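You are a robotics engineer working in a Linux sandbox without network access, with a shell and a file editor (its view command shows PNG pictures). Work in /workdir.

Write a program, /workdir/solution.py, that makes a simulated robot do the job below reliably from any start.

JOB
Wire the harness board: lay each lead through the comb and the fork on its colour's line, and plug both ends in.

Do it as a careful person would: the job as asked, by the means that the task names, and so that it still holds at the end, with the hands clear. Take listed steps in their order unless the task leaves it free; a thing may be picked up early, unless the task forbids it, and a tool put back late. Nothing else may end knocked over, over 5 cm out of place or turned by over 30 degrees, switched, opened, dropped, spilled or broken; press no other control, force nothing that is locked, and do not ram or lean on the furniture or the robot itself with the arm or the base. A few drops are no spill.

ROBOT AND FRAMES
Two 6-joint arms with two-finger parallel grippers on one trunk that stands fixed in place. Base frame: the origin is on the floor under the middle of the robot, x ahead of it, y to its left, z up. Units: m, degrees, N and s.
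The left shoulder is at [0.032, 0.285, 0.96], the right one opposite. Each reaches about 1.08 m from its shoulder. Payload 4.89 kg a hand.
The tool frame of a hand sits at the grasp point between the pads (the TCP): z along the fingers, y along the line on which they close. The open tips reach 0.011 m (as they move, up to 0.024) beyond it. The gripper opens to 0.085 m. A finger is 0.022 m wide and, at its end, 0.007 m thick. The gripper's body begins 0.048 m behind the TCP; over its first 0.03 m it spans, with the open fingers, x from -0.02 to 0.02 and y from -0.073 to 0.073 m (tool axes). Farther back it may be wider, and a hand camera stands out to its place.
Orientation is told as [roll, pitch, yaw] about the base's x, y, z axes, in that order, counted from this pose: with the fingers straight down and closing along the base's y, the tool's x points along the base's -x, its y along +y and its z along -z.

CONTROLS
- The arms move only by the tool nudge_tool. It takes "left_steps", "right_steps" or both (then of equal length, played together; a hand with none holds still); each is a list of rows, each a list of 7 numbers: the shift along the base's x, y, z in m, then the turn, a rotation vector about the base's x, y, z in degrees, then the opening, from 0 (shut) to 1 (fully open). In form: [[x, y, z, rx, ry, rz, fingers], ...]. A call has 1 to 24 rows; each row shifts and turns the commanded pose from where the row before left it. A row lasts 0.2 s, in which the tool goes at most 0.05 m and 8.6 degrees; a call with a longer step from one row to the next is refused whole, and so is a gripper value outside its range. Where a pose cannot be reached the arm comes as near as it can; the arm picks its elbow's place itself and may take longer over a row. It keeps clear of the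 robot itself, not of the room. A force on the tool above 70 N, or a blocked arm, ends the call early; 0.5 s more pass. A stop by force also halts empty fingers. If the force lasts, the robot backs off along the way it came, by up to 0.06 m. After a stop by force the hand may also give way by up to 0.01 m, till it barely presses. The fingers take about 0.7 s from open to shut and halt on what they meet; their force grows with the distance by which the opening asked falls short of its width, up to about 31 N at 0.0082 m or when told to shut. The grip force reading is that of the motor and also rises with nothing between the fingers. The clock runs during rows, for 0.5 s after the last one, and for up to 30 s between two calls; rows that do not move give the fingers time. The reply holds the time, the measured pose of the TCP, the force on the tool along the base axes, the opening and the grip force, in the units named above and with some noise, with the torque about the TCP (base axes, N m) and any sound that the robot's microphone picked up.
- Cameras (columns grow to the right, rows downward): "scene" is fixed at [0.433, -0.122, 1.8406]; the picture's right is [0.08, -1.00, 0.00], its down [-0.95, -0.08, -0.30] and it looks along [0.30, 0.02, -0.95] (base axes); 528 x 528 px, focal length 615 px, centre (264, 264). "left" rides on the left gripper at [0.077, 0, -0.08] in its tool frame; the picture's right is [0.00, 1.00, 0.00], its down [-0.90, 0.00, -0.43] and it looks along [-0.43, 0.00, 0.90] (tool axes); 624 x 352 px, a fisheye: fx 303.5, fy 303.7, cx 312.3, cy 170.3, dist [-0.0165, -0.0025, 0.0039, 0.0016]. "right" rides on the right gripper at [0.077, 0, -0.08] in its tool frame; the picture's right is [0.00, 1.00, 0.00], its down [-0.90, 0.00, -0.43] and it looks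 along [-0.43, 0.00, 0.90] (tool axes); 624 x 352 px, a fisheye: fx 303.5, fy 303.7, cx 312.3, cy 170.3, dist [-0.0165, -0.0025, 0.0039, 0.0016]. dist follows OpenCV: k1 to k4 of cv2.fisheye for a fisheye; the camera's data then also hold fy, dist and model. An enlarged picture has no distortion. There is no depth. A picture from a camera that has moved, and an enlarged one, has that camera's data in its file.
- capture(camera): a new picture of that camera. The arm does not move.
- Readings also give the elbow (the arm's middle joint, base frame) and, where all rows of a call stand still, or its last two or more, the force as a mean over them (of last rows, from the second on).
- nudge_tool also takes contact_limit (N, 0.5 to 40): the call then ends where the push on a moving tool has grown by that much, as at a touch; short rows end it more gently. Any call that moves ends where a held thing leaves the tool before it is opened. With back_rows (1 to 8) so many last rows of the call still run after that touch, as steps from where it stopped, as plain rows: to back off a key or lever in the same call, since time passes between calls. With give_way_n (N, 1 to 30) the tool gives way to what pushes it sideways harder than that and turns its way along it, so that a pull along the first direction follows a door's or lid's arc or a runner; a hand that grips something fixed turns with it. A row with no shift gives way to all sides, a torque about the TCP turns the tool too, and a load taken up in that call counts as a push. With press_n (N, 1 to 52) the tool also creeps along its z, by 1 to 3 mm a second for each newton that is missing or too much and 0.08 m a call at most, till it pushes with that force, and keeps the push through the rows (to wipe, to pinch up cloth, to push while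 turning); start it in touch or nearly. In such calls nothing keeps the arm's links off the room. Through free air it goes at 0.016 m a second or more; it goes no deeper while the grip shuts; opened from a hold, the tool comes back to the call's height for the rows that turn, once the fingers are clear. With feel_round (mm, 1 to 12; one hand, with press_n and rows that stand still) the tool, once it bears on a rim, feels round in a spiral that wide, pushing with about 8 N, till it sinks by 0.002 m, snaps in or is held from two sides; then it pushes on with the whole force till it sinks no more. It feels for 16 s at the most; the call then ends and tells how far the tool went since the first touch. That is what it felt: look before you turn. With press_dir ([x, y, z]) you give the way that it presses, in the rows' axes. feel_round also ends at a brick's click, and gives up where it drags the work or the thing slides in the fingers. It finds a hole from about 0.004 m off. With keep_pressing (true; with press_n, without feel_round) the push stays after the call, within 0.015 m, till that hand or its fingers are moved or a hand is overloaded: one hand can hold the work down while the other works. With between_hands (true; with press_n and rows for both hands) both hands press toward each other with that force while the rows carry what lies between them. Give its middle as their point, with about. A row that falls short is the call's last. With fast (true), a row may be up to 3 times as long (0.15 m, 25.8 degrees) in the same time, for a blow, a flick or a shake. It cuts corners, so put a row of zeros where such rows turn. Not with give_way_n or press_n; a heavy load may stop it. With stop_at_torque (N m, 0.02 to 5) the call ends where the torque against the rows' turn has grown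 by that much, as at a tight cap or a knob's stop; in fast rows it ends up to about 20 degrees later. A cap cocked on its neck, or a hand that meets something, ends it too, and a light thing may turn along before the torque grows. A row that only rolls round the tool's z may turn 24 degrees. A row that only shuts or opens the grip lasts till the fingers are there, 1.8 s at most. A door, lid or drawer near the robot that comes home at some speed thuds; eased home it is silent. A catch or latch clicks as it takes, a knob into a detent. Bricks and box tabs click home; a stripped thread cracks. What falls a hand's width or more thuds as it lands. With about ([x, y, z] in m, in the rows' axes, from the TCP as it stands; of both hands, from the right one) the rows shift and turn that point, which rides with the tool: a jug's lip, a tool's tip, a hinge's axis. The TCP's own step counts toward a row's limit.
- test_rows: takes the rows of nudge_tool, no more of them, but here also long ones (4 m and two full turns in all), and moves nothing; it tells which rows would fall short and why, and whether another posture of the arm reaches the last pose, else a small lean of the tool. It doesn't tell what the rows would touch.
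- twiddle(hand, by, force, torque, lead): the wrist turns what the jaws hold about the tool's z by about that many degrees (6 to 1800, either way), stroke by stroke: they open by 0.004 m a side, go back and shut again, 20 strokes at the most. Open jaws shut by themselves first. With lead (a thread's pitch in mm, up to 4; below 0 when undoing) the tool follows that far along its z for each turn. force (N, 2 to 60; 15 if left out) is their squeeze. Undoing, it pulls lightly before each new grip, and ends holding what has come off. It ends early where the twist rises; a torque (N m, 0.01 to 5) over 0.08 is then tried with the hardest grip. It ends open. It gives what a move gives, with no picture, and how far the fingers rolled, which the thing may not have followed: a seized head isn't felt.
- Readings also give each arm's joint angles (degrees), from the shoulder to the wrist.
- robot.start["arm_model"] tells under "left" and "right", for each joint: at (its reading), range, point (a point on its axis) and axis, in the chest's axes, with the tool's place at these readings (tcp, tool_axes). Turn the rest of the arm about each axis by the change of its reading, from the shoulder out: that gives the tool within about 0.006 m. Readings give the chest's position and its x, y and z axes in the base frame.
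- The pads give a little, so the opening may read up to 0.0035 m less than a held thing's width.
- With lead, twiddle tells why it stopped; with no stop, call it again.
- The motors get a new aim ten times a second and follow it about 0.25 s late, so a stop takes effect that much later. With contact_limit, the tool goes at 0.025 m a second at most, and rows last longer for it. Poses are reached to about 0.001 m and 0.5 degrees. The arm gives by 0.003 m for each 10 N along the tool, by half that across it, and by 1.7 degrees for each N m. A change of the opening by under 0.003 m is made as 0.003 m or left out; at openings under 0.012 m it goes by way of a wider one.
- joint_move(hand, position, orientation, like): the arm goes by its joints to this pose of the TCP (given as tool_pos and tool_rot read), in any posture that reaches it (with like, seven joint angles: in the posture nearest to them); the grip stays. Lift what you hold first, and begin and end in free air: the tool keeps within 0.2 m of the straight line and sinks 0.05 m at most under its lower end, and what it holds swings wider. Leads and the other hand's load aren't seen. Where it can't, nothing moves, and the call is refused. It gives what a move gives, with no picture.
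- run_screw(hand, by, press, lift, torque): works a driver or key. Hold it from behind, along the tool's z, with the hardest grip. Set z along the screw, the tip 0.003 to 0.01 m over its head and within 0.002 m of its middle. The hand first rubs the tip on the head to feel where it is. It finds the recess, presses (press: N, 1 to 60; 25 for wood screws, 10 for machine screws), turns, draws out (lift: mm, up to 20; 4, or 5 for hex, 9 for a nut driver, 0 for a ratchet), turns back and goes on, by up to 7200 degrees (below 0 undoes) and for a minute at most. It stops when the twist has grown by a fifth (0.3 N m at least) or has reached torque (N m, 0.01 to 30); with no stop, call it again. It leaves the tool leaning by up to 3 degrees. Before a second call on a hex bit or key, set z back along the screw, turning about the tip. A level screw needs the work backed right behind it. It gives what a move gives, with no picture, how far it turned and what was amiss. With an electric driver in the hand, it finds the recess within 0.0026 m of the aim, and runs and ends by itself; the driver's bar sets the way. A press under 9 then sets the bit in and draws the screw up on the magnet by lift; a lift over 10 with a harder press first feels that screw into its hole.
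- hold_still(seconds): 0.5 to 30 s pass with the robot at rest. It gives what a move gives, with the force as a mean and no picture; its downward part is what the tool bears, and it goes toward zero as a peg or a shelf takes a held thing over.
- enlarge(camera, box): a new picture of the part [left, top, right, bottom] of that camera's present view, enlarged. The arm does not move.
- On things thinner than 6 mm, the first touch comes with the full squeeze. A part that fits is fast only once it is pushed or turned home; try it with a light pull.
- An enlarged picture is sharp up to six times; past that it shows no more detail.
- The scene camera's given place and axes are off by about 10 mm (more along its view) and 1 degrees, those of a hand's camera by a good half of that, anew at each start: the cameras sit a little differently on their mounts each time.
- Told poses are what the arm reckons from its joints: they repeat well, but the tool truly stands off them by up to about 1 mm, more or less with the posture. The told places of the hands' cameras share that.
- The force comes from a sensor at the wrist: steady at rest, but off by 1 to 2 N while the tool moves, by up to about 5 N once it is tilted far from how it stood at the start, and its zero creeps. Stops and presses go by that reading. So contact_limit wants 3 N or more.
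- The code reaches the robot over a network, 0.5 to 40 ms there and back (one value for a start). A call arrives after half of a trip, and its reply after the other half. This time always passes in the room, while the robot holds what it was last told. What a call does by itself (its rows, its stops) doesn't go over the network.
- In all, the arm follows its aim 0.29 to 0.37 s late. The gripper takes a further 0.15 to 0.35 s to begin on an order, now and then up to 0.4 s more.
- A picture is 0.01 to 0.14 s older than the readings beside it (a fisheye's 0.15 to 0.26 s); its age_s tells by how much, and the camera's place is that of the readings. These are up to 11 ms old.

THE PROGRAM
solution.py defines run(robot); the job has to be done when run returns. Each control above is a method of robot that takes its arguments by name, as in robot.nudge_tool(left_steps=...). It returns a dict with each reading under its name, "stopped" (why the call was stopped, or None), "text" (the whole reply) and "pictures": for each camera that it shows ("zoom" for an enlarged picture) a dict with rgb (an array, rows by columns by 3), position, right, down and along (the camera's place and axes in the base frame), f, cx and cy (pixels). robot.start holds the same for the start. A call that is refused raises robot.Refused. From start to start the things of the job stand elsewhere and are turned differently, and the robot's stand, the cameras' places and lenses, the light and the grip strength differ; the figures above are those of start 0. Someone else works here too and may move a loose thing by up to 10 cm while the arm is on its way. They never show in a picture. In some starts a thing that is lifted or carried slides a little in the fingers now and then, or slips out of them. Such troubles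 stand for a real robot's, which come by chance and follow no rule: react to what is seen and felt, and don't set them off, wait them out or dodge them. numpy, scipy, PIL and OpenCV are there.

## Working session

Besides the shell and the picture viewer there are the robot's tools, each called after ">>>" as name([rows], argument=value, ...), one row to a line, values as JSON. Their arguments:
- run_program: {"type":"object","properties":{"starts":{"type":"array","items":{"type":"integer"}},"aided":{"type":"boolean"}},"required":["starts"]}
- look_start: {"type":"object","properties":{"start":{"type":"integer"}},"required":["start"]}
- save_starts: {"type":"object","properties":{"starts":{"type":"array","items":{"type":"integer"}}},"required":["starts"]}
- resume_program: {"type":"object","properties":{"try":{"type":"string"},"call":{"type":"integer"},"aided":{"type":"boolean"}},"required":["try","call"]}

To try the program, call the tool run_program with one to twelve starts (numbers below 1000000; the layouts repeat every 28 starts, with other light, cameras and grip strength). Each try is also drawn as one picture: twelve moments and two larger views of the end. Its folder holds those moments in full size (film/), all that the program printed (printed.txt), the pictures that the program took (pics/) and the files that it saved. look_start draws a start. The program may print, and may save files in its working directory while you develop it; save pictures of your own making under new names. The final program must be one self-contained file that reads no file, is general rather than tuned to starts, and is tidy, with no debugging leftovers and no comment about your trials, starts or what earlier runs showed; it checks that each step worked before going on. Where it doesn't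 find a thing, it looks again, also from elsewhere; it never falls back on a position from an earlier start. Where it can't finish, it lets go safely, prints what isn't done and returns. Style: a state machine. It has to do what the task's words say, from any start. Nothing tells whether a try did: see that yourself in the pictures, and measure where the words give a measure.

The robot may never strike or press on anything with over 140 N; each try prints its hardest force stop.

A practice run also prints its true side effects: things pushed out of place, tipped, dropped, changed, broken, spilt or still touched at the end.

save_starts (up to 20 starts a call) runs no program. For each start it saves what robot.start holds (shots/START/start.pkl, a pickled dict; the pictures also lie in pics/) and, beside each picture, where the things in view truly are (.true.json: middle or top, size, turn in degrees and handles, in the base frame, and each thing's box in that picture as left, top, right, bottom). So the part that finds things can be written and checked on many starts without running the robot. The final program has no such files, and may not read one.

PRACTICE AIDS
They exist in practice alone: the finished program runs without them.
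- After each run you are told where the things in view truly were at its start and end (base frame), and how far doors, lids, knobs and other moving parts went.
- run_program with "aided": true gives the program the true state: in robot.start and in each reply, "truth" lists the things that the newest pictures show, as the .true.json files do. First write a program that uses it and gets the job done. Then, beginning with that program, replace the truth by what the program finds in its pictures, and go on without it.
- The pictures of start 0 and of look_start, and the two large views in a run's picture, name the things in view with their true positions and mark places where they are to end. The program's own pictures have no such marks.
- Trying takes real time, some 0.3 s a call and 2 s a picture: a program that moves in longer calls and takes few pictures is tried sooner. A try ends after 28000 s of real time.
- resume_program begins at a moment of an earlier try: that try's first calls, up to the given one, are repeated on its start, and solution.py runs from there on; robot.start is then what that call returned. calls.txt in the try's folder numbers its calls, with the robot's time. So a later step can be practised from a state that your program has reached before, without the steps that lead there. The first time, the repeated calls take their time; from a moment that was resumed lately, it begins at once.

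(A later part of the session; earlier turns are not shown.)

```bash
cd /workdir; cat src/d_bench.py
```

```text
# --------------------------------------------------------------------------
# What lies on the bench, and where a hand has room
# --------------------------------------------------------------------------

PLUG_CORNERS = np.vstack([BODY_CORNERS, NOSE_CORNERS, BOOT_CORNERS])
PLUG_FOOTPRINT = np.array(list(itertools.product(mm(*range(-11, 12, 2)), mm(*range(-24, 25, 2)), [0.0])))


def find_card(plan):
    """The cells of the plan that the chart covers (a large white area behind the board) and the ends of its foot."""
    beside = plan.seen & np.any(np.abs(plan.points[..., :2]) > BOARD_HALF + 8 * MM, axis=-1)
    grey = plan.rgb.min(axis=-1)
    on_board = plan.seen & (ground_z(plan.points) == 0)
    near = beside & np.all(np.abs(plan.points[..., :2]) < BOARD_HALF + 70 * MM, axis=-1)
    white = beside & (plan.points[..., 0] > 0) & (grey > (np.median(grey[on_board]) + np.median(grey[near])) / 2)
    labels, _ = ndimage.label(morph(morph(white, cv2.MORPH_CLOSE, 4), cv2.MORPH_OPEN, 4))
    areas = np.bincount(labels.ravel(), minlength=2)[1:]
    card = np.zeros(grey.shape, np.uint8)
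    if areas.max() < 4000:
        return card > 0, None
    hull = cv2.convexHull(np.argwhere(labels == areas.argmax() + 1)[:, ::-1].astype(np.int32))
    cv2.fillConvexPoly(card, hull, 1)
    corners = [plan.points[row, column] for column, row in cv2.approxPolyDP(hull, 6, True)[:, 0]]
    middle = np.mean(corners, axis=0)
    sides = [sorted(side, key=lambda end: end[1]) for side in zip(corners, corners[1:] + corners[:1])]
    return card > 0, max((side for side in sides if np.cross(side[1] - side[0], middle - side[0])[2] < 0),
                         key=lambda side: side[1][1] - side[0][1] - abs(side[1][0] - side[0][0]))


class Bench:
    """The loose plugs and cords, and the height of everything, from a set of views."""

    def __init__(self, views, seated):
        self.plan = plan = Plan(views, *BENCH_AREA, BODY_HALF[2])
        self.card, self.card_foot = find_card(plan)
        plan.masks &= ~self.card
        plan.seen &= ~self.card
        self.seated = [line.seat(end) for line in LINES for end in seated[line]]
        self.cords = {}
        self.plugs = {line: self._loose_plugs(line, seated[line]) for line in LINES}

    def _loose_plugs(self, line, seated):
        """The plugs of this lead that are in no socket, from left to right; none unless all are seen."""
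        found = [(score, plug) for score, plug in self.plan.plugs(line.channel)
                 if all(length(level(plug.p - seat.p)) > 15 * MM for seat in self.seated)][:4]
        found += [(math.inf, line.seat(end)) for end in seated]
        pairs = [(a, b) for a, b in itertools.combinations(found, 2)
                 if length(a[1](BOOT_END) - b[1](BOOT_END)) < line.cord_length + 25 * MM]
        if seated:
            return [a[1] for a, b in pairs if a[0] < math.inf == b[0]][:1] if len(seated) == 1 else []
        best, plugs = -math.inf, []
        for (score_a, a), (score_b, b) in pairs[:3]:
            cord = self.plan.trace(line.channel, a(1.15 * BOOT_END), b(1.15 * BOOT_END))
            merit = score_a + score_b + 8 * self.plan.at(self.plan.masks[line.channel], cord[None]).mean()
            if merit > best:
                best, plugs, self.cords[line] = merit, [a, b], cord
        return sorted(plugs, key=lambda plug: -plug.p[1])

    def burden(self, line):
        """How much of the other loose leads lies on this one's cord, or on the board where it is to go."""
        cord, burden = self.cords.get(line), 0.0
        for other, its_cord in self.cords.items():
            if other is line or cord is None:
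                continue
            burden += 0.6 * np.any(np.all(np.abs(its_cord[:, :2]) < BOARD_HALF - 12 * MM, axis=1))
            covered = self.plan.at(self.plan.masks[other.channel], cord[None])[0] > 0.5
            runs, count = ndimage.label(ndimage.binary_dilation(covered, iterations=5))
            for run in range(1, count + 1):
                middle = cord[runs == run].mean(axis=0)
                if min(length(level(plug.p - middle)) for plug in self.plugs[other]) < 28 * MM:
                    burden += 0.3
                elif np.linalg.norm(level(its_cord - middle), axis=1).min() < 8 * MM:
                    burden += 1.0
        return burden

    def snag(self, line):
        """Where this lead's cord is caught in the slit along the chart's foot, or None.

        Gives the nearer end of the slit, the way out through it, and how far in the cord is caught.
        """
        if self.card_foot is None or line not in self.cords:
            return None
        right, left = self.card_foot
        along, width = unit(left - right), length(left - right)
        places, depths = ((self.cords[line] - right) @ axis for axis in (along, np.cross(along, EZ)))
        behind = (places > 0) & (places < width) & (depths > 0)
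        if not np.any(depths[behind] > 5 * MM):
            return None
        if places[behind].mean() < width / 2:
            return right, -along, places[behind].max()
        return left, along, width - places[behind].min()

    def relief(self, line, others):
        """The heights round a plug of this lead; others are that lead's further plugs."""
        return Relief(self, line, others + self.seated
                      + [plug for other in LINES if other is not line for plug in self.plugs[other]])


class Relief:
    """A height map of the bench, a little widened, for one plug to be handled in."""

    def __init__(self, bench, line, plugs):
        self.plan = plan = bench.plan
        self.ground = ground_z(plan.points).astype(np.float32)
        height = self.ground.copy()
        for other in LINES:
            if other is not line:
                printed = np.zeros(height.shape, np.uint8)
                cv2.polylines(printed, [np.round(plan.cells(other.printed)).astype(np.int32)], False, 1, 11)
                cords = plan.masks[other.channel] & (printed == 0)
                height[cords] = self.ground[cords] + 2 * CORD_RADIUS
        solids = [box_corners(*block) for block in BLOCKS]
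        solids += [pin + box_corners(mm(-2.5, -2.5, 0), (PIN_RADIUS, PIN_RADIUS, PIN_HEIGHT)) for pin in PINS]
        solids += [plug(part) for plug in plugs for part in (BODY_CORNERS * 1.15, NOSE_CORNERS, BOOT_CORNERS, CORD_STUB)]
        for corners in sorted(solids, key=lambda corners: corners[:, 2].max()):
            cv2.fillConvexPoly(height, cv2.convexHull(np.round(plan.cells(corners)).astype(np.int32)),
                               float(corners[:, 2].max()))
        depth = cv2.distanceTransform(bench.card.astype(np.uint8), cv2.DIST_L2, 3) * plan.cell
        self.height = cv2.dilate(np.maximum(height, TABLE_Z + 4 * depth), disc(1))

    def _under(self, image, points):
        column, row = np.round(self.plan.cells(points)).astype(int).T
        return image[np.clip(row, 0, image.shape[0] - 1), np.clip(column, 0, image.shape[1] - 1)]

    def clearance(self, points):
        """How far the lowest of these points is above what lies under it."""
        return float((points[:, 2] - self._under(self.height, points)).min())

    def bare(self, plug):
        """Whether the plug would rest on plain ground that has been seen."""
        points = plug(PLUG_FOOTPRINT)
        return bool(np.all(self._under(self.height, points) < ground_z(plug.p) + 0.1 * MM)
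                    and np.all(self._under(self.ground, points) > ground_z(plug.p) - 0.1 * MM)
                    and np.all(self._under(self.plan.seen, points)))
```

```bash
cd /workdir; cat src/e_handling.py
```

```text
# --------------------------------------------------------------------------
# Ways to take a plug and to put it down
# --------------------------------------------------------------------------

GRIP_AXES = np.array([[0.0, -1.0, 0.0], [-1.0, 0.0, 0.0], [0.0, 0.0, -1.0]])
GRASP_GAP = 25 * MM
OPEN_FINGERTIP = 22.8 * MM
MAX_LEAN = 56.0
APPROACH = 16 * MM
HOVER = 85 * MM
HANDS_APART = 0.26
NEAREST_X = -140 * MM


def grasps(plug):
    """Tool poses that take a plug by its flanks so that it can be plugged in, if it lies on a wide face."""
    if abs(plug.R[2, 0]) > math.sin(math.radians(16)):
        return []
    flat = flat_plug(plug.p, bearing(plug.R[:, 1]))
    pitch = math.degrees(math.asin(plug.R[2, 1]))
    return [flat @ Pose(R=turn(tilt * EX)) @ Pose(mm(-ahead, aside, depth), GRIP_AXES).inv()
            for tilt in ([0.0] if abs(pitch) < 6 else [pitch, pitch / 2])
            for depth in (17.8, 21.0) for ahead in (4, 6.5, 2) for aside in (0, 1.5, -1.5)]


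def pinches(plug):
    """(tool pose, width held) of the ways to pick a plug up however it lies.

    Lengthwise, the fingertips rest on the nose and the boot and nip the body's ends;
    that needs no room beside the plug and lets the hand lean far.
    """
    across = min((0, 2), key=lambda axis: abs(plug.R[2, axis]))
    ends = np.vstack([NOSE_CORNERS, BOOT_CORNERS]) @ plug.R.T
    ways = []
    for lean, aside, axis, sign in itertools.product(range(-49, 50, 7), mm(0, 4, -4, 7, -7), (1, across), (1, -1)):
        y = sign * plug.R[:, axis]
        z = turn(lean * y) @ unit(y * y[2] - EZ)
        R = np.column_stack([np.cross(y, z), y, z])
        short = (ends @ -z).max() if axis == 1 else 0.0
        cost = abs(lean) + abs(aside) / MM + abs(yaw_and_lean(R)[0]) / 30
        ways.append((cost, Pose(plug.p - (short + OPEN_FINGERTIP) * z + aside * R[:, 0], R), 2 * BODY_HALF[axis]))
    return [way[1:] for way in sorted(ways, key=lambda way: way[0])]


def releases(spot):
    """Poses on the ground from which a plug comes to lie flat on the spot."""
    for roll in (0, 180, 22, -22, 158, -158):
        plug = spot @ Pose(R=turn(roll * EY))
        yield plug.shifted((ground_z(spot.p) - plug(BODY_CORNERS)[:, 2].min()) * EZ)


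def backed(tool, distance):
    return tool @ Pose(-distance * EZ)


class Room:
    """What one hand can do with one plug among the things on the bench."""

    def __init__(self, rig, hand, relief):
        self.rig, self.hand, self.relief = rig, hand, relief

    def allows(self, tool, gap, spare_reach=5 * MM):
        yaw, lean = yaw_and_lean(tool.R)
        return (abs(yaw) <= MAX_YAW and length(lean) <= MAX_LEAN
                and min(self.rig.slack(self.hand, pose) for pose in (tool, backed(tool, 0.05))) > spare_reach
                and self.relief.clearance(tool(hand_points(gap))) > 0.3 * MM)

    def lookout(self, plug, swing):
        """A pose over the plug from which the camera sees it, from its cord's side unless swung round."""
        yaw = np.clip(bearing(plug.R[:, 1]), -MAX_YAW, MAX_YAW)
        yaw += swing if abs(yaw + swing) <= MAX_YAW else -2 * swing
        for height in HOVER + mm(0, 30, 60, 100, 150):
            tool = self.rig.within_reach(self.hand, Pose(plug.p + height * EZ, attitude(yaw)), plug.p)
            if self.relief.clearance(tool(hand_points(GRASP_GAP))) > 12 * MM:
                return tool
        raise Trouble("there is no room to look at a plug")

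    def grasp(self, plug):
        return next((tool for tool in grasps(plug) if self.allows(tool, GRASP_GAP)), None)

    def holds(self, plug):
        return [(tool, width) for tool, width in pinches(plug) if self.allows(tool, width + 6 * MM)][:24]

    def spots(self, plug, partner, cord_length, tethered):
        """Places where the plug would lie ready to be grasped, the handiest first.

        The partner is the lead's other plug; unless it is tethered, the cord may drag it.
        """
        usual = 90 * SIDE[self.hand]
        present = bearing(plug.R[:, 1])
        x, y = np.meshgrid(np.arange(NEAREST_X, 0.26, 6 * MM), np.arange(-0.46, 0.46, 12 * MM))
        points = np.column_stack([x.ravel(), y.ravel(), np.zeros(x.size)])
        points[:, 2] = ground_z(points) + BODY_HALF[2]
        ranked = []
        for heading in (present, usual, 0):
            boots = points + flat_plug(np.zeros(3), heading)(BOOT_END)
            slack = cord_length - np.linalg.norm(boots - partner(BOOT_END), axis=1)
            cost = (np.linalg.norm(points - plug.p, axis=1) + 1.5 * np.maximum(0, 12 * MM - slack)
                    + 25 * MM * (points[:, 2] > 0) + (0.4 * abs(heading - present) + 0.3 * abs(heading - usual)) * MM)
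            fair = slack > 50 * MM if tethered else (points[:, 1] - partner.p[1]) * SIDE[self.hand] > HANDS_APART + 0.02
            ranked += [(price, point, heading) for price, point in zip(cost[fair], points[fair])]
        for _, point, heading in sorted(ranked, key=lambda entry: entry[0]):
            spot = flat_plug(point, heading)
            if self.relief.bare(spot) and self.allows(grasps(spot)[0], GRASP_GAP + 8 * MM, 15 * MM):
                yield spot

    def way_to(self, spot, tool, plug, width):
        """Poses that carry the plug, held by this tool pose, over to the spot and down; or None."""
        held = tool.inv() @ plug
        points = np.vstack([hand_points(width), held(PLUG_CORNERS)])
        for release in releases(spot):
            down = release @ held.inv()
            if not self.allows(down, width + 8 * MM):
                continue
            for lift in mm(20, 40, 60, 80, 110):
                a, b = (backed(pose, APPROACH).shifted((lift - APPROACH) * EZ) for pose in (tool, down))
                over = [between(a, b, share) for share in np.linspace(0, 1, 4 + int(length(b.p - a.p) / 0.01))]
                if all(self.relief.clearance(pose(points)) > 8 * MM and self.rig.slack(self.hand, pose) > 0
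                       for pose in over):
                    return [backed(tool, APPROACH), a, b, backed(down, APPROACH), down]
        return None

    def way_along(self, stops, tool, plug, width):
        """Poses that take the held plug over these places, low enough to draw its cord along the ground; or None."""
        tools = [stop @ plug.inv() @ tool for stop in stops]
        if not all(self.allows(pose.shifted(15 * MM * EZ), width, 0.0) for pose in tools):
            return None
        return [pose.shifted(8 * MM * EZ) for pose in [tool] + tools] + [tools[-1]]
```

```bash
cd /workdir; cat src/f_machine.py
```

```text
# --------------------------------------------------------------------------
# The state machine
# --------------------------------------------------------------------------

PARKED = Pose((0.38, 0.50, 1.05), attitude(60))
SEARCHES = [(PARKED, "scene"), (Pose((0.25, 0.62, 1.05), attitude(60)), "scene"),
            (Pose((0.55, 0.20, 1.20), attitude(0)), "left"), (Pose((0.55, 0.20, 1.20), attitude(0)), "right")]
TILES = [mm(x, y, 0) for x in (200, -100) for y in (400, 0, -400)]
TILE_WIDTH = 0.42
END_OF = {"left": "junction", "right": "holder"}
STANDOFF = 24 * MM
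PUSH_FORCE, PULL_FORCE = 28.0, 2.5
PULLS = mm(3, 4.5, 6, 7.5)
CATENARY = 0.55
OVER_PINS, BETWEEN_PINS = 60 * MM, 22 * MM
WATCH_Y, WATCH_Z = 150 * MM, 260 * MM
IN_SLOT = SLOT_PITCH / 2 - MM
MAX_SETBACKS = 10
MAX_STEPS = 500


def plug_at(boot, way, pitch=0.0):
    """The plug with its boot's end at this place and its nose along a level way, raised by pitch."""
    return Pose(boot, turn((bearing(way) - 90) * EZ) @ turn(pitch * EX)) @ Pose(-BOOT_END)


class Wiring:
    """Each state is a method that returns the next state; Trouble leads to recover."""

    def __init__(self, robot):
        self.rig = Rig(robot)
        self.overview = None
        self.bench = None
        self.line = None
        self.seated = {line: set() for line in LINES}
        self.wired = set()
        self.setbacks = collections.Counter()
        self.loose = {}
        self.held = {}
        self.awkward = set()
        self.relocations = collections.Counter()
        self.disturbed = False

    def run(self):
        state = self.find_board
        for _ in range(MAX_STEPS):
            try:
                state = state()
            except (Trouble, self.rig.robot.Refused) as trouble:
                self.note(trouble)
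                state = self.recover
            if state is None:
                break
        else:
            self.recover()
            self.park()
        missing = [line.name for line in LINES if line not in self.wired]
        print("Not wired: " + ", ".join(missing) if missing else "All four leads are wired.")

    def note(self, setback):
        print(f"{self.line.name if self.line else 'board'}: {setback}")
        self.setbacks[self.line] += 1

    # Moves and looks that several states share

    def move(self, paths, gaps=None, **options):
        """A move that has to go through, with no plug lost on the way."""
        stopped = self.rig.move(paths, gaps, **options)
        if any(self.rig.gap(hand) < 10 * MM for hand in self.held):
            raise Trouble("a plug has slipped out of the fingers")
        if "pop" in (self.rig.reading.get("heard") or ""):
            raise Trouble("a plug has been pulled out")
        if stopped:
            raise Trouble(stopped)

    def park(self, left=PARKED):
        """Takes the left hand to a pose in the base frame and the right one to its mirror image."""
        right = Pose(left.p * (1, -1, 1), attitude(-yaw_and_lean(left.R)[0]))
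        self.rig.move({hand: [self.rig.board.inv() @ pose] for hand, pose in zip(HANDS, (left, right))},
                      {hand: GRASP_GAP for hand in HANDS}, settle=1)

    def overlook(self):
        """Overlapping views of the bench from the scene camera."""
        size = np.array(self.overview.rgb.shape[1::-1])
        half = size.min() / 5
        bench = self.overview.pixels(np.array([(x, y, 0.0) for x, y in itertools.product(*np.linspace(*BENCH_AREA, 20).T)]))
        middles = map(np.array, itertools.product(*np.linspace(half, size - half, 3).T))
        return [self.rig.zoom("scene", middle, half) for middle in middles
                if np.abs(bench - middle).max(axis=1).min() < 0.7 * half]

    def scout(self):
        """Views of the whole bench from the hands' cameras."""
        views = []
        for tile in TILES:
            hand = "left" if tile[1] >= 0 else "right"
            self.move({hand: [self.rig.within_reach(hand, looking_at(tile, TILE_WIDTH, attitude(0)), tile)]}, settle=2)
            views.append(self.rig.enlarge(hand, tile, TILE_WIDTH))
        self.park()
        return views

    def plug_of(self, hand):
        """Where the plug that is this hand's business is now."""
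        if hand in self.held:
            return self.rig.tool(hand) @ self.held[hand]
        return self.loose.get(hand) or self.line.seat(END_OF[hand])

    def room(self, hand):
        return Room(self.rig, hand, self.bench.relief(self.line, [plug for other, plug in self.loose.items() if other != hand]))

    def spots(self, hand, room):
        other = HANDS[hand == "left"]
        spots = room.spots(self.plug_of(hand), self.plug_of(other), self.line.cord_length, other not in self.loose)
        return itertools.islice(spots, 60)

    def holding(self, hand, plug):
        """The tool pose that puts the held plug there, leaned if the arm needs it."""
        return self.rig.within_reach(hand, plug @ self.held[hand].inv(), plug(BOOT_END))

    def trailing(self, corners, height):
        """The right hand's pose from which the cord hangs in a flat catenary.

        The cord runs from a plug's boot over the corners, and passes the last one at this height.
        """
        legs = np.diff(level(np.array(corners)), axis=0)
        distance, way = np.linalg.norm(legs, axis=1).sum(), unit(legs[-1])
        first = (height - corners[0][2]) / distance - distance / CATENARY / 2
        last = math.asinh(self.line.cord_length / CATENARY + math.sinh(first))
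        boot = (level(corners[-1]) + (CATENARY * (last - first) - distance) * way
                + (corners[0][2] + CATENARY * (math.cosh(last) - math.cosh(first))) * EZ)
        return self.holding("right", plug_at(boot, way, min(25.0, math.degrees(math.atan(math.sinh(last))))))

    def descend(self, tools):
        """Lowers the fingers the last bit, stopping at a touch."""
        self.rig.move({hand: [tool] for hand, tool in tools.items()}, step=3 * MM, contact_limit=3.5)
        if any(length(self.rig.tool(hand).p - tool.p) > 6 * MM for hand, tool in tools.items()):
            raise Trouble("something is in the fingers' way")

    def shut(self, plugs, width):
        """Shuts each hand on its plug."""
        self.rig.grip(plugs, 0.0)
        gripped = [hand for hand in plugs if abs(self.rig.gap(hand) - width) < 2.5 * MM]
        for hand in gripped:
            self.held[hand] = self.rig.tool(hand).inv() @ plugs[hand]
            self.loose.pop(hand, None)
        if len(gripped) < len(plugs):
            raise Trouble("the fingers have missed a plug")

    def let_go(self, hand, gap):
        """Opens the fingers and lifts them clear."""
        self.rig.grip([hand], gap)
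        self.held.pop(hand, None)
        self.lift_clear(hand)

    def lift_clear(self, hand):
        clear = backed(self.rig.tool(hand), 25 * MM)
        self.rig.go(hand, clear, self.rig.within_reach(hand, clear.shifted(max(0.0, HOVER - clear.p[2]) * EZ)))

    def put_down(self, hand, room, way):
        """Sets the plug down and opens as wide as there is room, since its cord may turn it."""
        self.move({hand: way[:-1]}, step=25 * MM)
        self.rig.go(hand, way[-1].shifted(-1.5 * MM * EZ), step=3 * MM, contact_limit=3.5)
        plug, width = self.plug_of(hand), round(self.rig.gap(hand), 3)
        self.let_go(hand, next((gap for gap in width + mm(24, 18, 12) if room.allows(way[-1], gap)), width + 8 * MM))
        self.loose[hand] = flat_plug(plug.p, bearing(plug.R[:, 1]))

    def nip(self, hand, room, plans):
        """Moves a loose plug by the first of the plans (tool pose, width held, way) that has a way."""
        self.relocations[self.line] += 1
        if self.relocations[self.line] % 6 == 0:
            raise Trouble("a plug does not stay where it is put")
        tool, width, way = next((plan for plan in plans if plan[2]), (None, None, None))
        if way is None:
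            raise Trouble("a plug lies where it cannot be taken")
        self.move({hand: [backed(tool, APPROACH).shifted(40 * MM * EZ), backed(tool, APPROACH)]}, {hand: width + 6 * MM})
        self.descend({hand: backed(tool, -2 * MM)})
        self.shut({hand: self.loose[hand]}, width)
        self.put_down(hand, room, way)

    def look_at_hold(self, hand):
        """Measures how the plug sits in the fingers; gives the view that showed it."""
        tool = self.rig.tool(hand)
        plug = tool @ self.held[hand]
        view = self.rig.enlarge(hand, plug(10 * MM * EY), 75 * MM)
        starts = [plug @ Pose(mm(0, ahead, -lower), turn(pitch * EX))
                  for pitch in (0, 20, -20) for ahead, lower in ((0, 0), (5, 0), (-5, 0), (0, 4))]
        plug, share = best_plug_fit(view, self.line.channel, starts, spread(mm(0.7, 4, 4), (10, 0.4, 0.4)), tool)
        if share < 0.55:
            raise Trouble("the plug does not sit properly in the fingers")
        self.held[hand] = tool.inv() @ plug
        return view

    def plug_in(self, hand):
        """Pushes the plug home from the standoff; another plug in hand goes along."""
        seat = self.line.seat(END_OF[hand])
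        inward = seat.R[:, 1]
        followers = {other: self.rig.tool(other).shifted(STANDOFF * inward) for other in self.held if other != hand}

        def at(depth):
            return {name: [pose.shifted(depth * inward)] for name, pose in {hand: home, **followers}.items()}

        for _ in range(4):
            view = self.look_at_hold(hand)
            seen = view.camera.inv() @ self.rig.tool(hand)
            align_view(view, mm(2.4, 1.5, 0.8, 0.5), spread(1.5 * MM, 0.1))
            home = seat @ (view.camera @ seen @ self.held[hand]).inv() @ self.rig.tool(hand)
            if not self.room(hand).allows(home, 2 * BODY_HALF[0], 0.0):
                raise Trouble("the plug has slid too far in the fingers")
            if length(at(-STANDOFF)[hand][0].p - self.rig.tool(hand).p) < 5 * MM:
                self.move(at(-13 * MM), settle=2)
                idle = self.rig.force(hand) @ inward
                self.rig.move(at(14 * MM), step=2 * MM, loaded=True, contact_limit=PUSH_FORCE)
                depth = (self.rig.tool(hand).p - home.p) @ inward
                for pull in PULLS if depth > -1.5 * MM else ():
                    self.move(at(depth - pull), settle=3, loaded=True)
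                    if self.rig.force(hand) @ inward - idle > PULL_FORCE:
                        self.move(at(depth - 1.2 * MM))
                        self.seated[self.line].add(END_OF[hand])
                        return self.let_go(hand, 27 * MM)
            self.move(at(-STANDOFF), step=10 * MM, settle=2)
        raise Trouble(f"the plug does not go home in the {END_OF[hand]}")

    @staticmethod
    def watching(x, y=WATCH_Y):
        """The left hand's pose whose camera looks down the board from over this place."""
        R = attitude(90, -45 * EX)
        return Pose(np.array([x, y, WATCH_Z]) - R @ CAMERA_MOUNT.p, R)

    def lay(self, corners):
        """Sights the cord over the last corner, a slot, and lowers it in; tells whether it went in.

        The cord is stiff and wavy, so the hand's aim is corrected by what the other hand's camera sees.
        """
        *before, gate = corners
        ways = unit(np.diff(level(np.array(corners)), axis=0))
        camera = self.watching(*(gate - min(0.115, WATCH_Y - gate[1]) * ways[-1])[:2])
        aim, wanted = gate.copy(), 6 * MM * (ways[-1] - ways[0])[0]

        def offset(*heights):
            self.move({"left": [camera] * len(heights),
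                       "right": [self.trailing([*before, aim], height) for height in heights]}, step=25 * MM, settle=2)
            view = self.rig.enlarge("left", gate + heights[-1] * EZ, 0.11)
            return cord_offset(view, self.line.channel, gate, heights[-1])

        for _ in range(10):
            seen = offset(OVER_PINS)
            if seen is None:
                break
            aim -= np.clip(1.2 * (seen - wanted), -18 * MM, 18 * MM) * EX
            if abs(seen - wanted) < 4 * MM:
                seen = offset(OVER_PINS, BETWEEN_PINS)
                if seen is None or abs(seen) < IN_SLOT:
                    return seen is not None
                self.move({"right": [self.trailing([*before, aim], OVER_PINS)]}, step=25 * MM)
                wanted -= math.copysign(5 * MM, seen)
                aim -= math.copysign(6 * MM, seen) * EX
        return False

    def lay_again(self, why):
        self.note(why)
        if self.setbacks[self.line] % 3 == 0:
            return self.recover
        return self.lay_comb

    def strays(self, lines):
        """Those of the lines whose cord is not seen to lie in both of its slots.

        It takes two views to tell; more are taken while a pin or another cord may be in the way.
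        """
        doubtful = [(line, gate) for line in lines for gate in (line.comb, line.fork)]
        middle = np.mean([gate for _, gate in doubtful], axis=0)
        views = []
        for x in middle[0] + mm(45, -45, 0, 90, -90):
            self.move({"left": [self.watching(x)]}, settle=2)
            views.append(self.rig.enlarge("left", middle, 0.2))
            doubtful = [(line, gate) for line, gate in doubtful
                        if not any(lies_in(view, views[-1], line.channel, gate) for view in views[:-1])]
            if not doubtful:
                break
        return {line for line, _ in doubtful}

    # States

    def find_board(self):
        """Finds the board roughly, with whichever camera shows all of it."""
        self.line = None
        for place, camera in SEARCHES:
            self.park(place)
            picture = self.rig.robot.capture(camera=camera)["pictures"][camera]
            distance = (picture["position"][2] - np.mean(BENCH_HEIGHTS)) / -picture["along"][2]
            for board in board_guesses(picture, distance):
                view = View(picture, board.inv() @ told_camera(picture))
                if acquire(view, distance) > 130:
                    self.rig.board, self.overview = board, view if camera == "scene" else None
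                    return self.calibrate
        raise Trouble("the board is not to be seen")

    def calibrate(self):
        """Looks at the board from several sides to learn its exact pose and the cameras' errors."""
        rig, shots = self.rig, []
        targets = {"left": mm(0, 215, 10), "right": mm(0, -225, 10)}
        for yaw, lean, distance in ((90, (0, 0), 0.32), (90, (-28, 0), 0.27), (10, (0, -25), 0.25), (-50, (0, -5), 0.26)):
            self.move({hand: [rig.within_reach(hand, looking_at(targets[hand], distance, attitude(
                yaw * SIDE[hand], (lean[0] * SIDE[hand], lean[1], 0))), targets[hand])] for hand in HANDS},
                {hand: FULL_GAP for hand in HANDS}, settle=2)
            for hand in HANDS:
                view = rig.enlarge(hand, targets[hand], 0.3)
                if acquire(view, distance) > 60:
                    mount = rig.told(hand) @ CAMERA_MOUNT
                    shots.append((hand, mount, view.camera @ told_camera(view.picture).inv() @ mount))
            if shots:
                rig.board, mount_errors, _ = solve_mounts(rig.board, shots)
                rig.mount_error.update(mount_errors)
        if any(sum(shot[0] == hand for shot in shots) < 2 for hand in HANDS):
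            raise Trouble("the hands' cameras do not make out the board")
        if self.overview:
            rig.scene_error = rig.board @ self.overview.camera @ told_camera(self.overview.picture).inv()
        return self.survey

    def survey(self):
        """Maps the bench and chooses the next lead: one that is begun, else the topmost and nearest."""
        self.line, self.loose, self.disturbed = None, {}, False
        self.park()
        views = self.overlook() if self.overview else self.scout()
        for line, ends in self.seated.items():
            ends -= {end for end in ends if not shows_seated(views, line, end)}
        self.wired = {line for line in self.wired if len(self.seated[line]) == 2}
        todo = [line for line in LINES if line not in self.wired and self.setbacks[line] < MAX_SETBACKS]
        if not todo:
            return self.inspect
        bench = Bench(views, self.seated)
        if not all(bench.plugs[line] or "holder" in self.seated[line] for line in todo):
            bench = Bench(self.scout() + views, self.seated)
        self.bench = bench
        found = [line for line in todo if bench.plugs[line] or "holder" in self.seated[line]]
        if not found:
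            self.setbacks.update(todo)
            raise Trouble("no loose lead is to be seen")
        self.line = line = min(found, key=lambda line: (
            not self.seated[line], bench.burden(line) + 0.2 * self.setbacks[line], max((plug.p[0] for plug in bench.plugs[line]), default=0.0)))
        self.loose = dict(zip([hand for hand in HANDS if END_OF[hand] not in self.seated[line]], bench.plugs[line]))
        return functools.partial(self.unplug, "right") if "holder" in self.seated[line] else self.look

    def look(self):
        """Hovers over the lead's loose plugs and measures them closely."""
        hands = list(self.loose)
        crowded = len(hands) == 2 and self.loose["left"].p[1] - self.loose["right"].p[1] < HANDS_APART
        if crowded:
            hands = ["left" if self.loose["left"].p[1] + self.loose["right"].p[1] > 0 else "right"]
        rooms = {hand: self.room(hand) for hand in hands}
        unseen = list(hands)
        for swing in (0, 40, -40):
            self.move({hand: [rooms[hand].lookout(self.loose[hand], swing)] for hand in unseen},
                      {hand: GRASP_GAP for hand in unseen}, settle=2)
            for hand in list(unseen):
                guess = self.loose[hand]
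                view = self.rig.enlarge(hand, guess.p, 0.09)
                if length(guess.p - self.line.seat(END_OF[hand]).p) < 35 * MM and sticks_in(view, self.line, END_OF[hand]):
                    return functools.partial(self.unplug, hand)
                plug = locate_plug(view, self.line.channel, guess)
                if plug is not None and length(plug.p - guess.p) < 15 * MM:
                    self.loose[hand] = plug
                    unseen.remove(hand)
                elif self.disturbed:
                    return self.survey
                elif plug is not None:
                    raise Trouble("the lead has been moved")
            if not unseen:
                if self.bench.snag(self.line):
                    return self.unsnag
                self.awkward = {hand for hand in hands if crowded or rooms[hand].grasp(self.loose[hand]) is None}
                return self.relocate if self.awkward else self.grasp
        raise Trouble("a plug is not where it was")

    def unsnag(self):
        """Draws the cord out along the slit in the chart's foot; any other way, it would drag the chart."""
        corner, outward, inside = self.bench.snag(self.line)
        hand = min(self.loose, key=lambda hand: length(self.loose[hand].p - corner))
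        plug, room = self.loose[hand], self.room(hand)
        beside = (plug.p - corner) @ outward
        stops = [flat_plug(corner + distance * outward + forward * np.cross(outward, EZ) * -SIDE[hand], bearing(outward))
                 for distance, forward in ((beside + 15 * MM, 0.0), (beside + inside + 50 * MM, 15 * MM))]
        self.nip(hand, room, ((tool, width, room.way_along(stops, tool, plug, width)) for tool, width in room.holds(plug)))
        return self.survey

    def relocate(self):
        """Moves a plug that cannot be grasped as it lies to a spot where it can."""
        hand = max(self.awkward, key=lambda hand: self.loose[hand].p[0])
        plug, room = self.loose[hand], self.room(hand)
        holds = room.holds(plug)
        self.nip(hand, room, ((tool, width, room.way_to(spot, tool, plug, width))
                              for spot in self.spots(hand, room) for tool, width in holds))
        self.disturbed = True
        return self.look

    def grasp(self):
        tools = {hand: self.room(hand).grasp(plug) for hand, plug in self.loose.items()}
        self.move({hand: [backed(tool, 55 * MM), backed(tool, APPROACH)] for hand, tool in tools.items()}, settle=1)
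        self.descend(tools)
        self.shut(dict(self.loose), 2 * BODY_HALF[0])
        self.move({hand: [self.rig.tool(hand).shifted(45 * MM * EZ)] for hand in tools}, contact_limit=10, settle=1)
        return self.carry if "left" in tools else self.lay_comb

    def carry(self):
        """Lifts the lead clear by both plugs and brings it before the junction, hanging over its comb slot."""
        line = self.line
        for hand in HANDS:
            self.look_at_hold(hand)
        left, right = (self.plug_of(hand)(BOOT_END) for hand in HANDS)
        ready = line.seat("junction").shifted(-STANDOFF * EY)
        along, way = unit(level(right - left)), unit(level(line.comb - ready(BOOT_END)))
        span = line.cord_length - 12 * MM
        middle = np.array([((left[0] + right[0]) / 2 + ready.p[0]) / 2, (left[1] + right[1]) / 2, 0.13])
        self.move({hand: [self.holding(hand, plug_at(middle - SIDE[hand] * along * span / 2, -SIDE[hand] * along))]
                   for hand in HANDS}, contact_limit=10)
        above = ready.shifted(0.11 * EZ)
        self.move({"left": [self.holding("left", plug) for plug in (above, ready)],
                   "right": [self.holding("right", plug_at(above(BOOT_END) + span * unit(way + 0.25 * EZ), way, 20)),
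                             self.trailing([ready(BOOT_END), line.comb - STANDOFF * EY], OVER_PINS + 10 * MM)]}, step=30 * MM, settle=2)
        return self.plug_junction

    def plug_junction(self):
        self.plug_in("left")
        return self.lay_comb if self.held else self.survey

    def lay_comb(self):
        self.look_at_hold("right")
        tool = self.rig.tool("right")
        if tool.p[2] < 0.1:
            self.move({"right": [tool.shifted(25 * MM * EZ + 5 * MM * EY)]}, contact_limit=10)
        if not self.lay([self.line.seat("junction")(BOOT_END), self.line.comb]):
            return self.lay_again("the cord does not drop into the comb")
        return self.lay_fork

    def lay_fork(self):
        if not self.lay([self.line.seat("junction")(BOOT_END), self.line.comb, self.line.fork]):
            return self.lay_again("the cord does not drop into the fork")
        return self.lay_slack

    def lay_slack(self):
        """Brings the plug before its holder, turned aside on the way so that the spare cord curls up behind it.

        Pushed straight back, the cord would slide through the fork and arch out of the comb.
        """
        line = self.line
        free = line.cord_length - length(line.comb - line.seat("junction")(BOOT_END)) - length(line.fork - line.comb)
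        way, side = unit(line.fork - line.comb), np.sign(line.bow)
        askew = turn(-45 * side * EZ) @ -EY
        ready = line.seat("holder").shifted(STANDOFF * EY)
        plugs = [plug_at(line.fork + (free - 24 * MM) * way + 60 * MM * EZ, way, 10),
                 plug_at(line.fork + 0.8 * free * turn(line.bow * EZ) @ -EY + 50 * MM * EZ, askew),
                 plug_at(ready(BOOT_END) + mm(15 * side, -8, 28), askew), ready.shifted(22 * MM * EZ)]
        self.move({"right": [self.holding("right", plug) for plug in plugs] + [ready @ self.held["right"].inv()]},
                  step=20 * MM, settle=2)
        if self.strays([line]):
            return self.lay_again("the cord has come out of a slot")
        return self.plug_holder

    def plug_holder(self):
        self.plug_in("right")
        self.wired.add(self.line)
        return self.survey

    def unplug(self, hand):
        """Pulls a plug out of its socket, to be plugged in anew."""
        seat = self.line.seat(END_OF[hand])
        tool, inward = grasps(seat)[0], seat.R[:, 1]
        self.move({hand: [backed(tool, HOVER), backed(tool, APPROACH)]}, {hand: GRASP_GAP}, settle=1)
        self.descend({hand: tool})
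        self.shut({hand: seat}, 2 * BODY_HALF[0])
        self.rig.go(hand, tool.shifted(-STANDOFF * inward), step=2 * MM, contact_limit=40)
        if (tool.p - self.rig.tool(hand).p) @ inward < STANDOFF / 2:
            self.let_go(hand, 27 * MM)
            raise Trouble(f"the plug does not come out of the {END_OF[hand]}")
        self.seated[self.line].discard(END_OF[hand])
        if hand == "left":
            return self.plug_junction
        return self.lay_comb if self.seated[self.line] else self.recover

    def inspect(self):
        """Checks that every cord still lies in its slots; one that seems not to is looked at once more."""
        doubtful = self.strays(self.wired) if self.wired else set()
        strays = [line for line in LINES if line in doubtful and self.strays([line])]
        for line in strays:
            self.line = line
            self.note("the cord has come out of a slot")
            self.wired.remove(line)
        self.park()
        return self.survey if strays else None

    def recover(self):
        """Puts down whatever is held and lifts the hands clear."""
        for hand in HANDS:
            if hand in self.held and self.rig.gap(hand) < 1.5 * MM:
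                self.loose[hand] = self.plug_of(hand)
                del self.held[hand]
        for hand in HANDS:
            try:
                if hand in self.held:
                    room, tool, plug = self.room(hand), self.rig.tool(hand), self.plug_of(hand)
                    ways = (room.way_to(spot, tool, plug, self.rig.gap(hand)) for spot in self.spots(hand, room))
                    way = next(filter(None, ways), None)
                    if way:
                        self.put_down(hand, room, way)
                        continue
            except Trouble as trouble:
                print(f"while putting a plug down: {trouble}")
            if hand in self.held or self.rig.tool(hand).p[2] < HOVER:
                self.rig.go(hand, backed(self.rig.tool(hand), 12 * MM))
                self.let_go(hand, max(self.rig.gap(hand), GRASP_GAP))
        if self.setbacks[None] >= MAX_SETBACKS:
            self.park()
            return None
        return self.survey if self.bench else self.find_board


def run(robot):
    Wiring(robot).run()
```

```bash
cd /workdir; cat dev/hook.py; cat dev/mk.sh; cat dev/s.sh; cat dev/x6.py; cat dev/ed.py; bash dev/mk.sh "TMAX=1500"; python3 -c "import ast;ast.parse(open('solution.py').read())"; tail -3 solution.py
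```

```text
import pickle as _pk, time as _time, traceback as _tb, glob as _glob, os as _os
np.set_printoptions(precision=1,suppress=True,linewidth=200)
def six(P): return P.six()*[1e3,1e3,1e3,1,1,1]
_out=open('out.txt','w'); _print=print
def note(*a): _print(*a,file=_out,flush=True)
def print(*a): _print(*a); note('!!',*a)
class Rec:
    def __init__(s, robot, n=0):
        s._r=robot; s.start=robot.start; s.Refused=robot.Refused; s.n=n; s.clock=0; _os.makedirs('log',exist_ok=True)
    def __getattr__(s, name):
        f=getattr(s._r,name)
        def g(**kw):
            r=f(**kw); s.n+=1; s.clock=r.get('clock',s.clock)
            if name=='nudge_tool' and (r['stopped'] or r.get('heard')): note('     n%d'%s.n,(r['stopped'] or '')[:90],'|',r.get('heard'))
            return r
        return g
STATES=['find_board','calibrate','survey','look','relocate','grasp','carry','plug_junction','lay_comb','lay_fork','lay_slack','plug_holder','inspect','recover','unplug','unsnag','tug']
def vdump(v): return (v.picture,v.camera.six(),v.fingers)
def vload(t): return View(t[0],Pose.of(t[1]),t[2])
_enl=Rig.zoom
def _enlarge(s,name,point,width):
    v=_enl(s,name,point,width); v.n=s.robot.n
    _pk.dump((name,vdump(v),{h:s.tool(h).six() for h in HANDS}),open('log/v%03d.pkl'%v.n,'wb')); return v
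Rig.zoom=_enlarge
_Bench=Bench.__init__
def _bench(s,views,seated):
    _Bench(s,views,seated); s.src=([_os.path.abspath('log/v%03d.pkl'%v.n) for v in views],{l.name:sorted(e) for l,e in seated.items()})
    note('   bench',{l.name:([np.r_[p.p[:2]*1e3,bearing(p.R[:,1])].round().astype(int).tolist() for p in s.plugs[l]],round(s.burden(l),1)) for l in LINES if s.plugs[l]})
Bench.__init__=_bench
def _enc(x):
    if isinstance(x,Pose): return ('P',x.six())
    if isinstance(x,Line): return ('L',x.name)
    if isinstance(x,Bench): return ('B',x.src)
    if isinstance(x,View): return ('V',vdump(x))
    if isinstance(x,collections.Counter): return ('C',[(_enc(k),v) for k,v in x.items()])
    if isinstance(x,dict): return ('D',[(_enc(k),_enc(v)) for k,v in x.items()])
    if isinstance(x,set): return ('S',[_enc(k) for k in x])
    if isinstance(x,list): return ('A',[_enc(k) for k in x])
    return ('R',x)
def _dec(t):
    k,x=t; L={l.name:l for l in LINES}
    if k=='P': return Pose.of(x)
    if k=='L': return L[x]
    if k=='V': return vload(x)
    if k=='B':
        b=Bench.__new__(Bench); _Bench(b,[vload(_pk.load(open(f,'rb'))[1]) for f in x[0]],{L[n]:set(e) for n,e in x[1].items()}); b.src=x; return b
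    if k=='C': return collections.Counter({_dec(a):b for a,b in x})
    if k=='D': return {_dec(a):_dec(b) for a,b in x}
    if k=='S': return {_dec(a) for a in x}
    if k=='A': return [_dec(a) for a in x]
    return x
RIGKEYS=('board','scene_error','mount_error','aim','opening','lens_on_tool')
def _wrap_state(name):
    f=getattr(Wiring,name)
    def g(s,*a):
        n=s.rig.robot.n; note('== n%d t%.0f %s %s'%(n,s.rig.robot.clock,name,s.line.name if s.line else ''))
        _pk.dump((name,_enc({k:v for k,v in s.__dict__.items() if k!='rig'}),_enc({k:getattr(s.rig,k) for k in RIGKEYS}),s.start_file),open('log/s%03d.pkl'%n,'wb'))
        if sum(s.setbacks.values())>=ABORT or s.rig.robot.clock>TMAX or STOP(name,s): note('ABORT'); raise Abort()
        return f(s,*a)
    setattr(Wiring,name,g)
def _spy(owner,name,fmt):
    f=owner[name] if isinstance(owner,dict) else getattr(owner,name)
    def g(*a,**k):
        r=f(*a,**k); note('    ',name,fmt(r,*a)); return r
    if isinstance(owner,dict): owner[name]=g
    else: setattr(owner,name,g)
_spy(globals(),'best_plug_fit',lambda r,v,c,st,sg,tool=None:'n%d %s share %.2f'%(v.n,six(r[0]) if tool is None else six(Pose((0,0,0),GRIP_AXES).inv()@tool.inv()@r[0]),r[1]))
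_spy(globals(),'cord_offset',lambda r,v,c,g,h:'n%d ch%d y%.0f %s'%(v.n,c,g[1]*1e3,None if r is None else round(r*1e3,1)))
_spy(globals(),'solve_mounts',lambda r,b,s:'%d shots %s worst %.1f'%(len(s),six(r[0]),r[2]))
_mv=Rig.move
def _move(s,paths,gaps=None,**k):
    r=_mv(s,paths,gaps,**k)
    if VERBOSE: note('       mv n%d'%s.robot.n,*['%s %s err %s F %s gap %.1f'%(h[0],s.tool(h).p*1e3,(s.tool(h).p-paths[h][-1].p)*1e3,s.force(h),s.gap(h)*1e3) for h in paths])
    return r
Rig.move=_move
class Abort(BaseException): pass
ABORT=3; TMAX=700; STOP=lambda name,w: False
VERBOSE=True; RESUME=None; MAIN=None
def run(robot):
    for name in STATES:
        if hasattr(Wiring,name): _wrap_state(name)
    try:
        if RESUME:
            name,st,rg,sf=_pk.load(open('/workdir/runs/%s/log/s%03d.pkl'%RESUME,'rb'))
            robot=Rec(robot,RESUME[1]); first=_pk.load(open(sf,'rb')); robot.start={**first,**{k:v for k,v in robot.start.items() if k!='pictures'}}
            w=Wiring(robot); w.__dict__.update(_dec(st)); w.rig.__dict__.update(_dec(rg)); w.start_file=sf
            w.find_board,real=(lambda: (w.__dict__.pop('find_board'),getattr(w,name))[1]),None
        else:
            robot=Rec(robot); w=Wiring(robot); w.start_file=_os.path.abspath('log/start.pkl'); _pk.dump(robot.start,open(w.start_file,'wb'))
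        MAIN(w) if MAIN else w.run()
        note('end n%d t%.0f cpu %.0f'%(robot.n,robot.clock,_time.process_time()))
    except Abort: pass
    except Exception:
        note(_tb.format_exc()); raise
#!/bin/bash
cd /workdir; cat src/*.py dev/hook.py > solution.py; for x in "$@"; do if [ -f "$x" ]; then cat "$x" >> solution.py; else echo "$x" >> solution.py; fi; done; python3 -m py_compile solution.py && python3 -m pyflakes solution.py 2>/dev/null | head
#!/bin/bash
# compact log of runs
for d in /workdir/runs/$1/; do echo "#### $(basename $d)"; grep -v '  mv n\|solve_mounts\|best_plug_fit\|force on the tool changed' $d/out.txt | awk '/cord_offset/{printf " %s:%s", $2,$5; next} /^==/{printf "%s%s %s %s", ($4=="survey"?"\n":" | "), $2,$3,$4; if($4=="look")printf " %s",$5; next} /bench/{next} /\| snap/{next} {printf "\n%s\n",$0}' | cut -c1-900; echo; done
def MAIN(w):
    w.find_board(); w.calibrate()
    for i in range(3):
        w.survey()
        note('foot',np.array(w.bench.card_foot)*1e3)
        ls=[l for l in LINES if w.bench.snag(l)]
        if not ls: break
        w.line=ls[0]; w.loose=dict(zip(HANDS,w.bench.plugs[w.line])); note(w.bench.snag(w.line))
        w.look()()
def sub(p,a,b,n=1):
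    s=open(p).read(); assert s.count(a)>=1,(p,a); open(p,'w').write(s.replace(a,b) if n==0 else s.replace(a,b,n))
def cut(p,a,b,new):
    s=open(p).read(); i=s.index(a); j=s.index(b,i); open(p,'w').write(s[:i]+new+s[j:])
G='src/a_geometry.py'; V='src/b_vision.py'; R='src/c_rig.py'; B='src/d_bench.py'; H='src/e_handling.py'; M='src/f_machine.py'; D='dev/hook.py'
    except Exception:
        note(_tb.format_exc()); raise
TMAX=1500
```

```bash
cd /workdir; bash dev/mk.sh "ABORT=6" "TMAX=1200"; cp -r src dev/src_024
```

```text
(no output)
```

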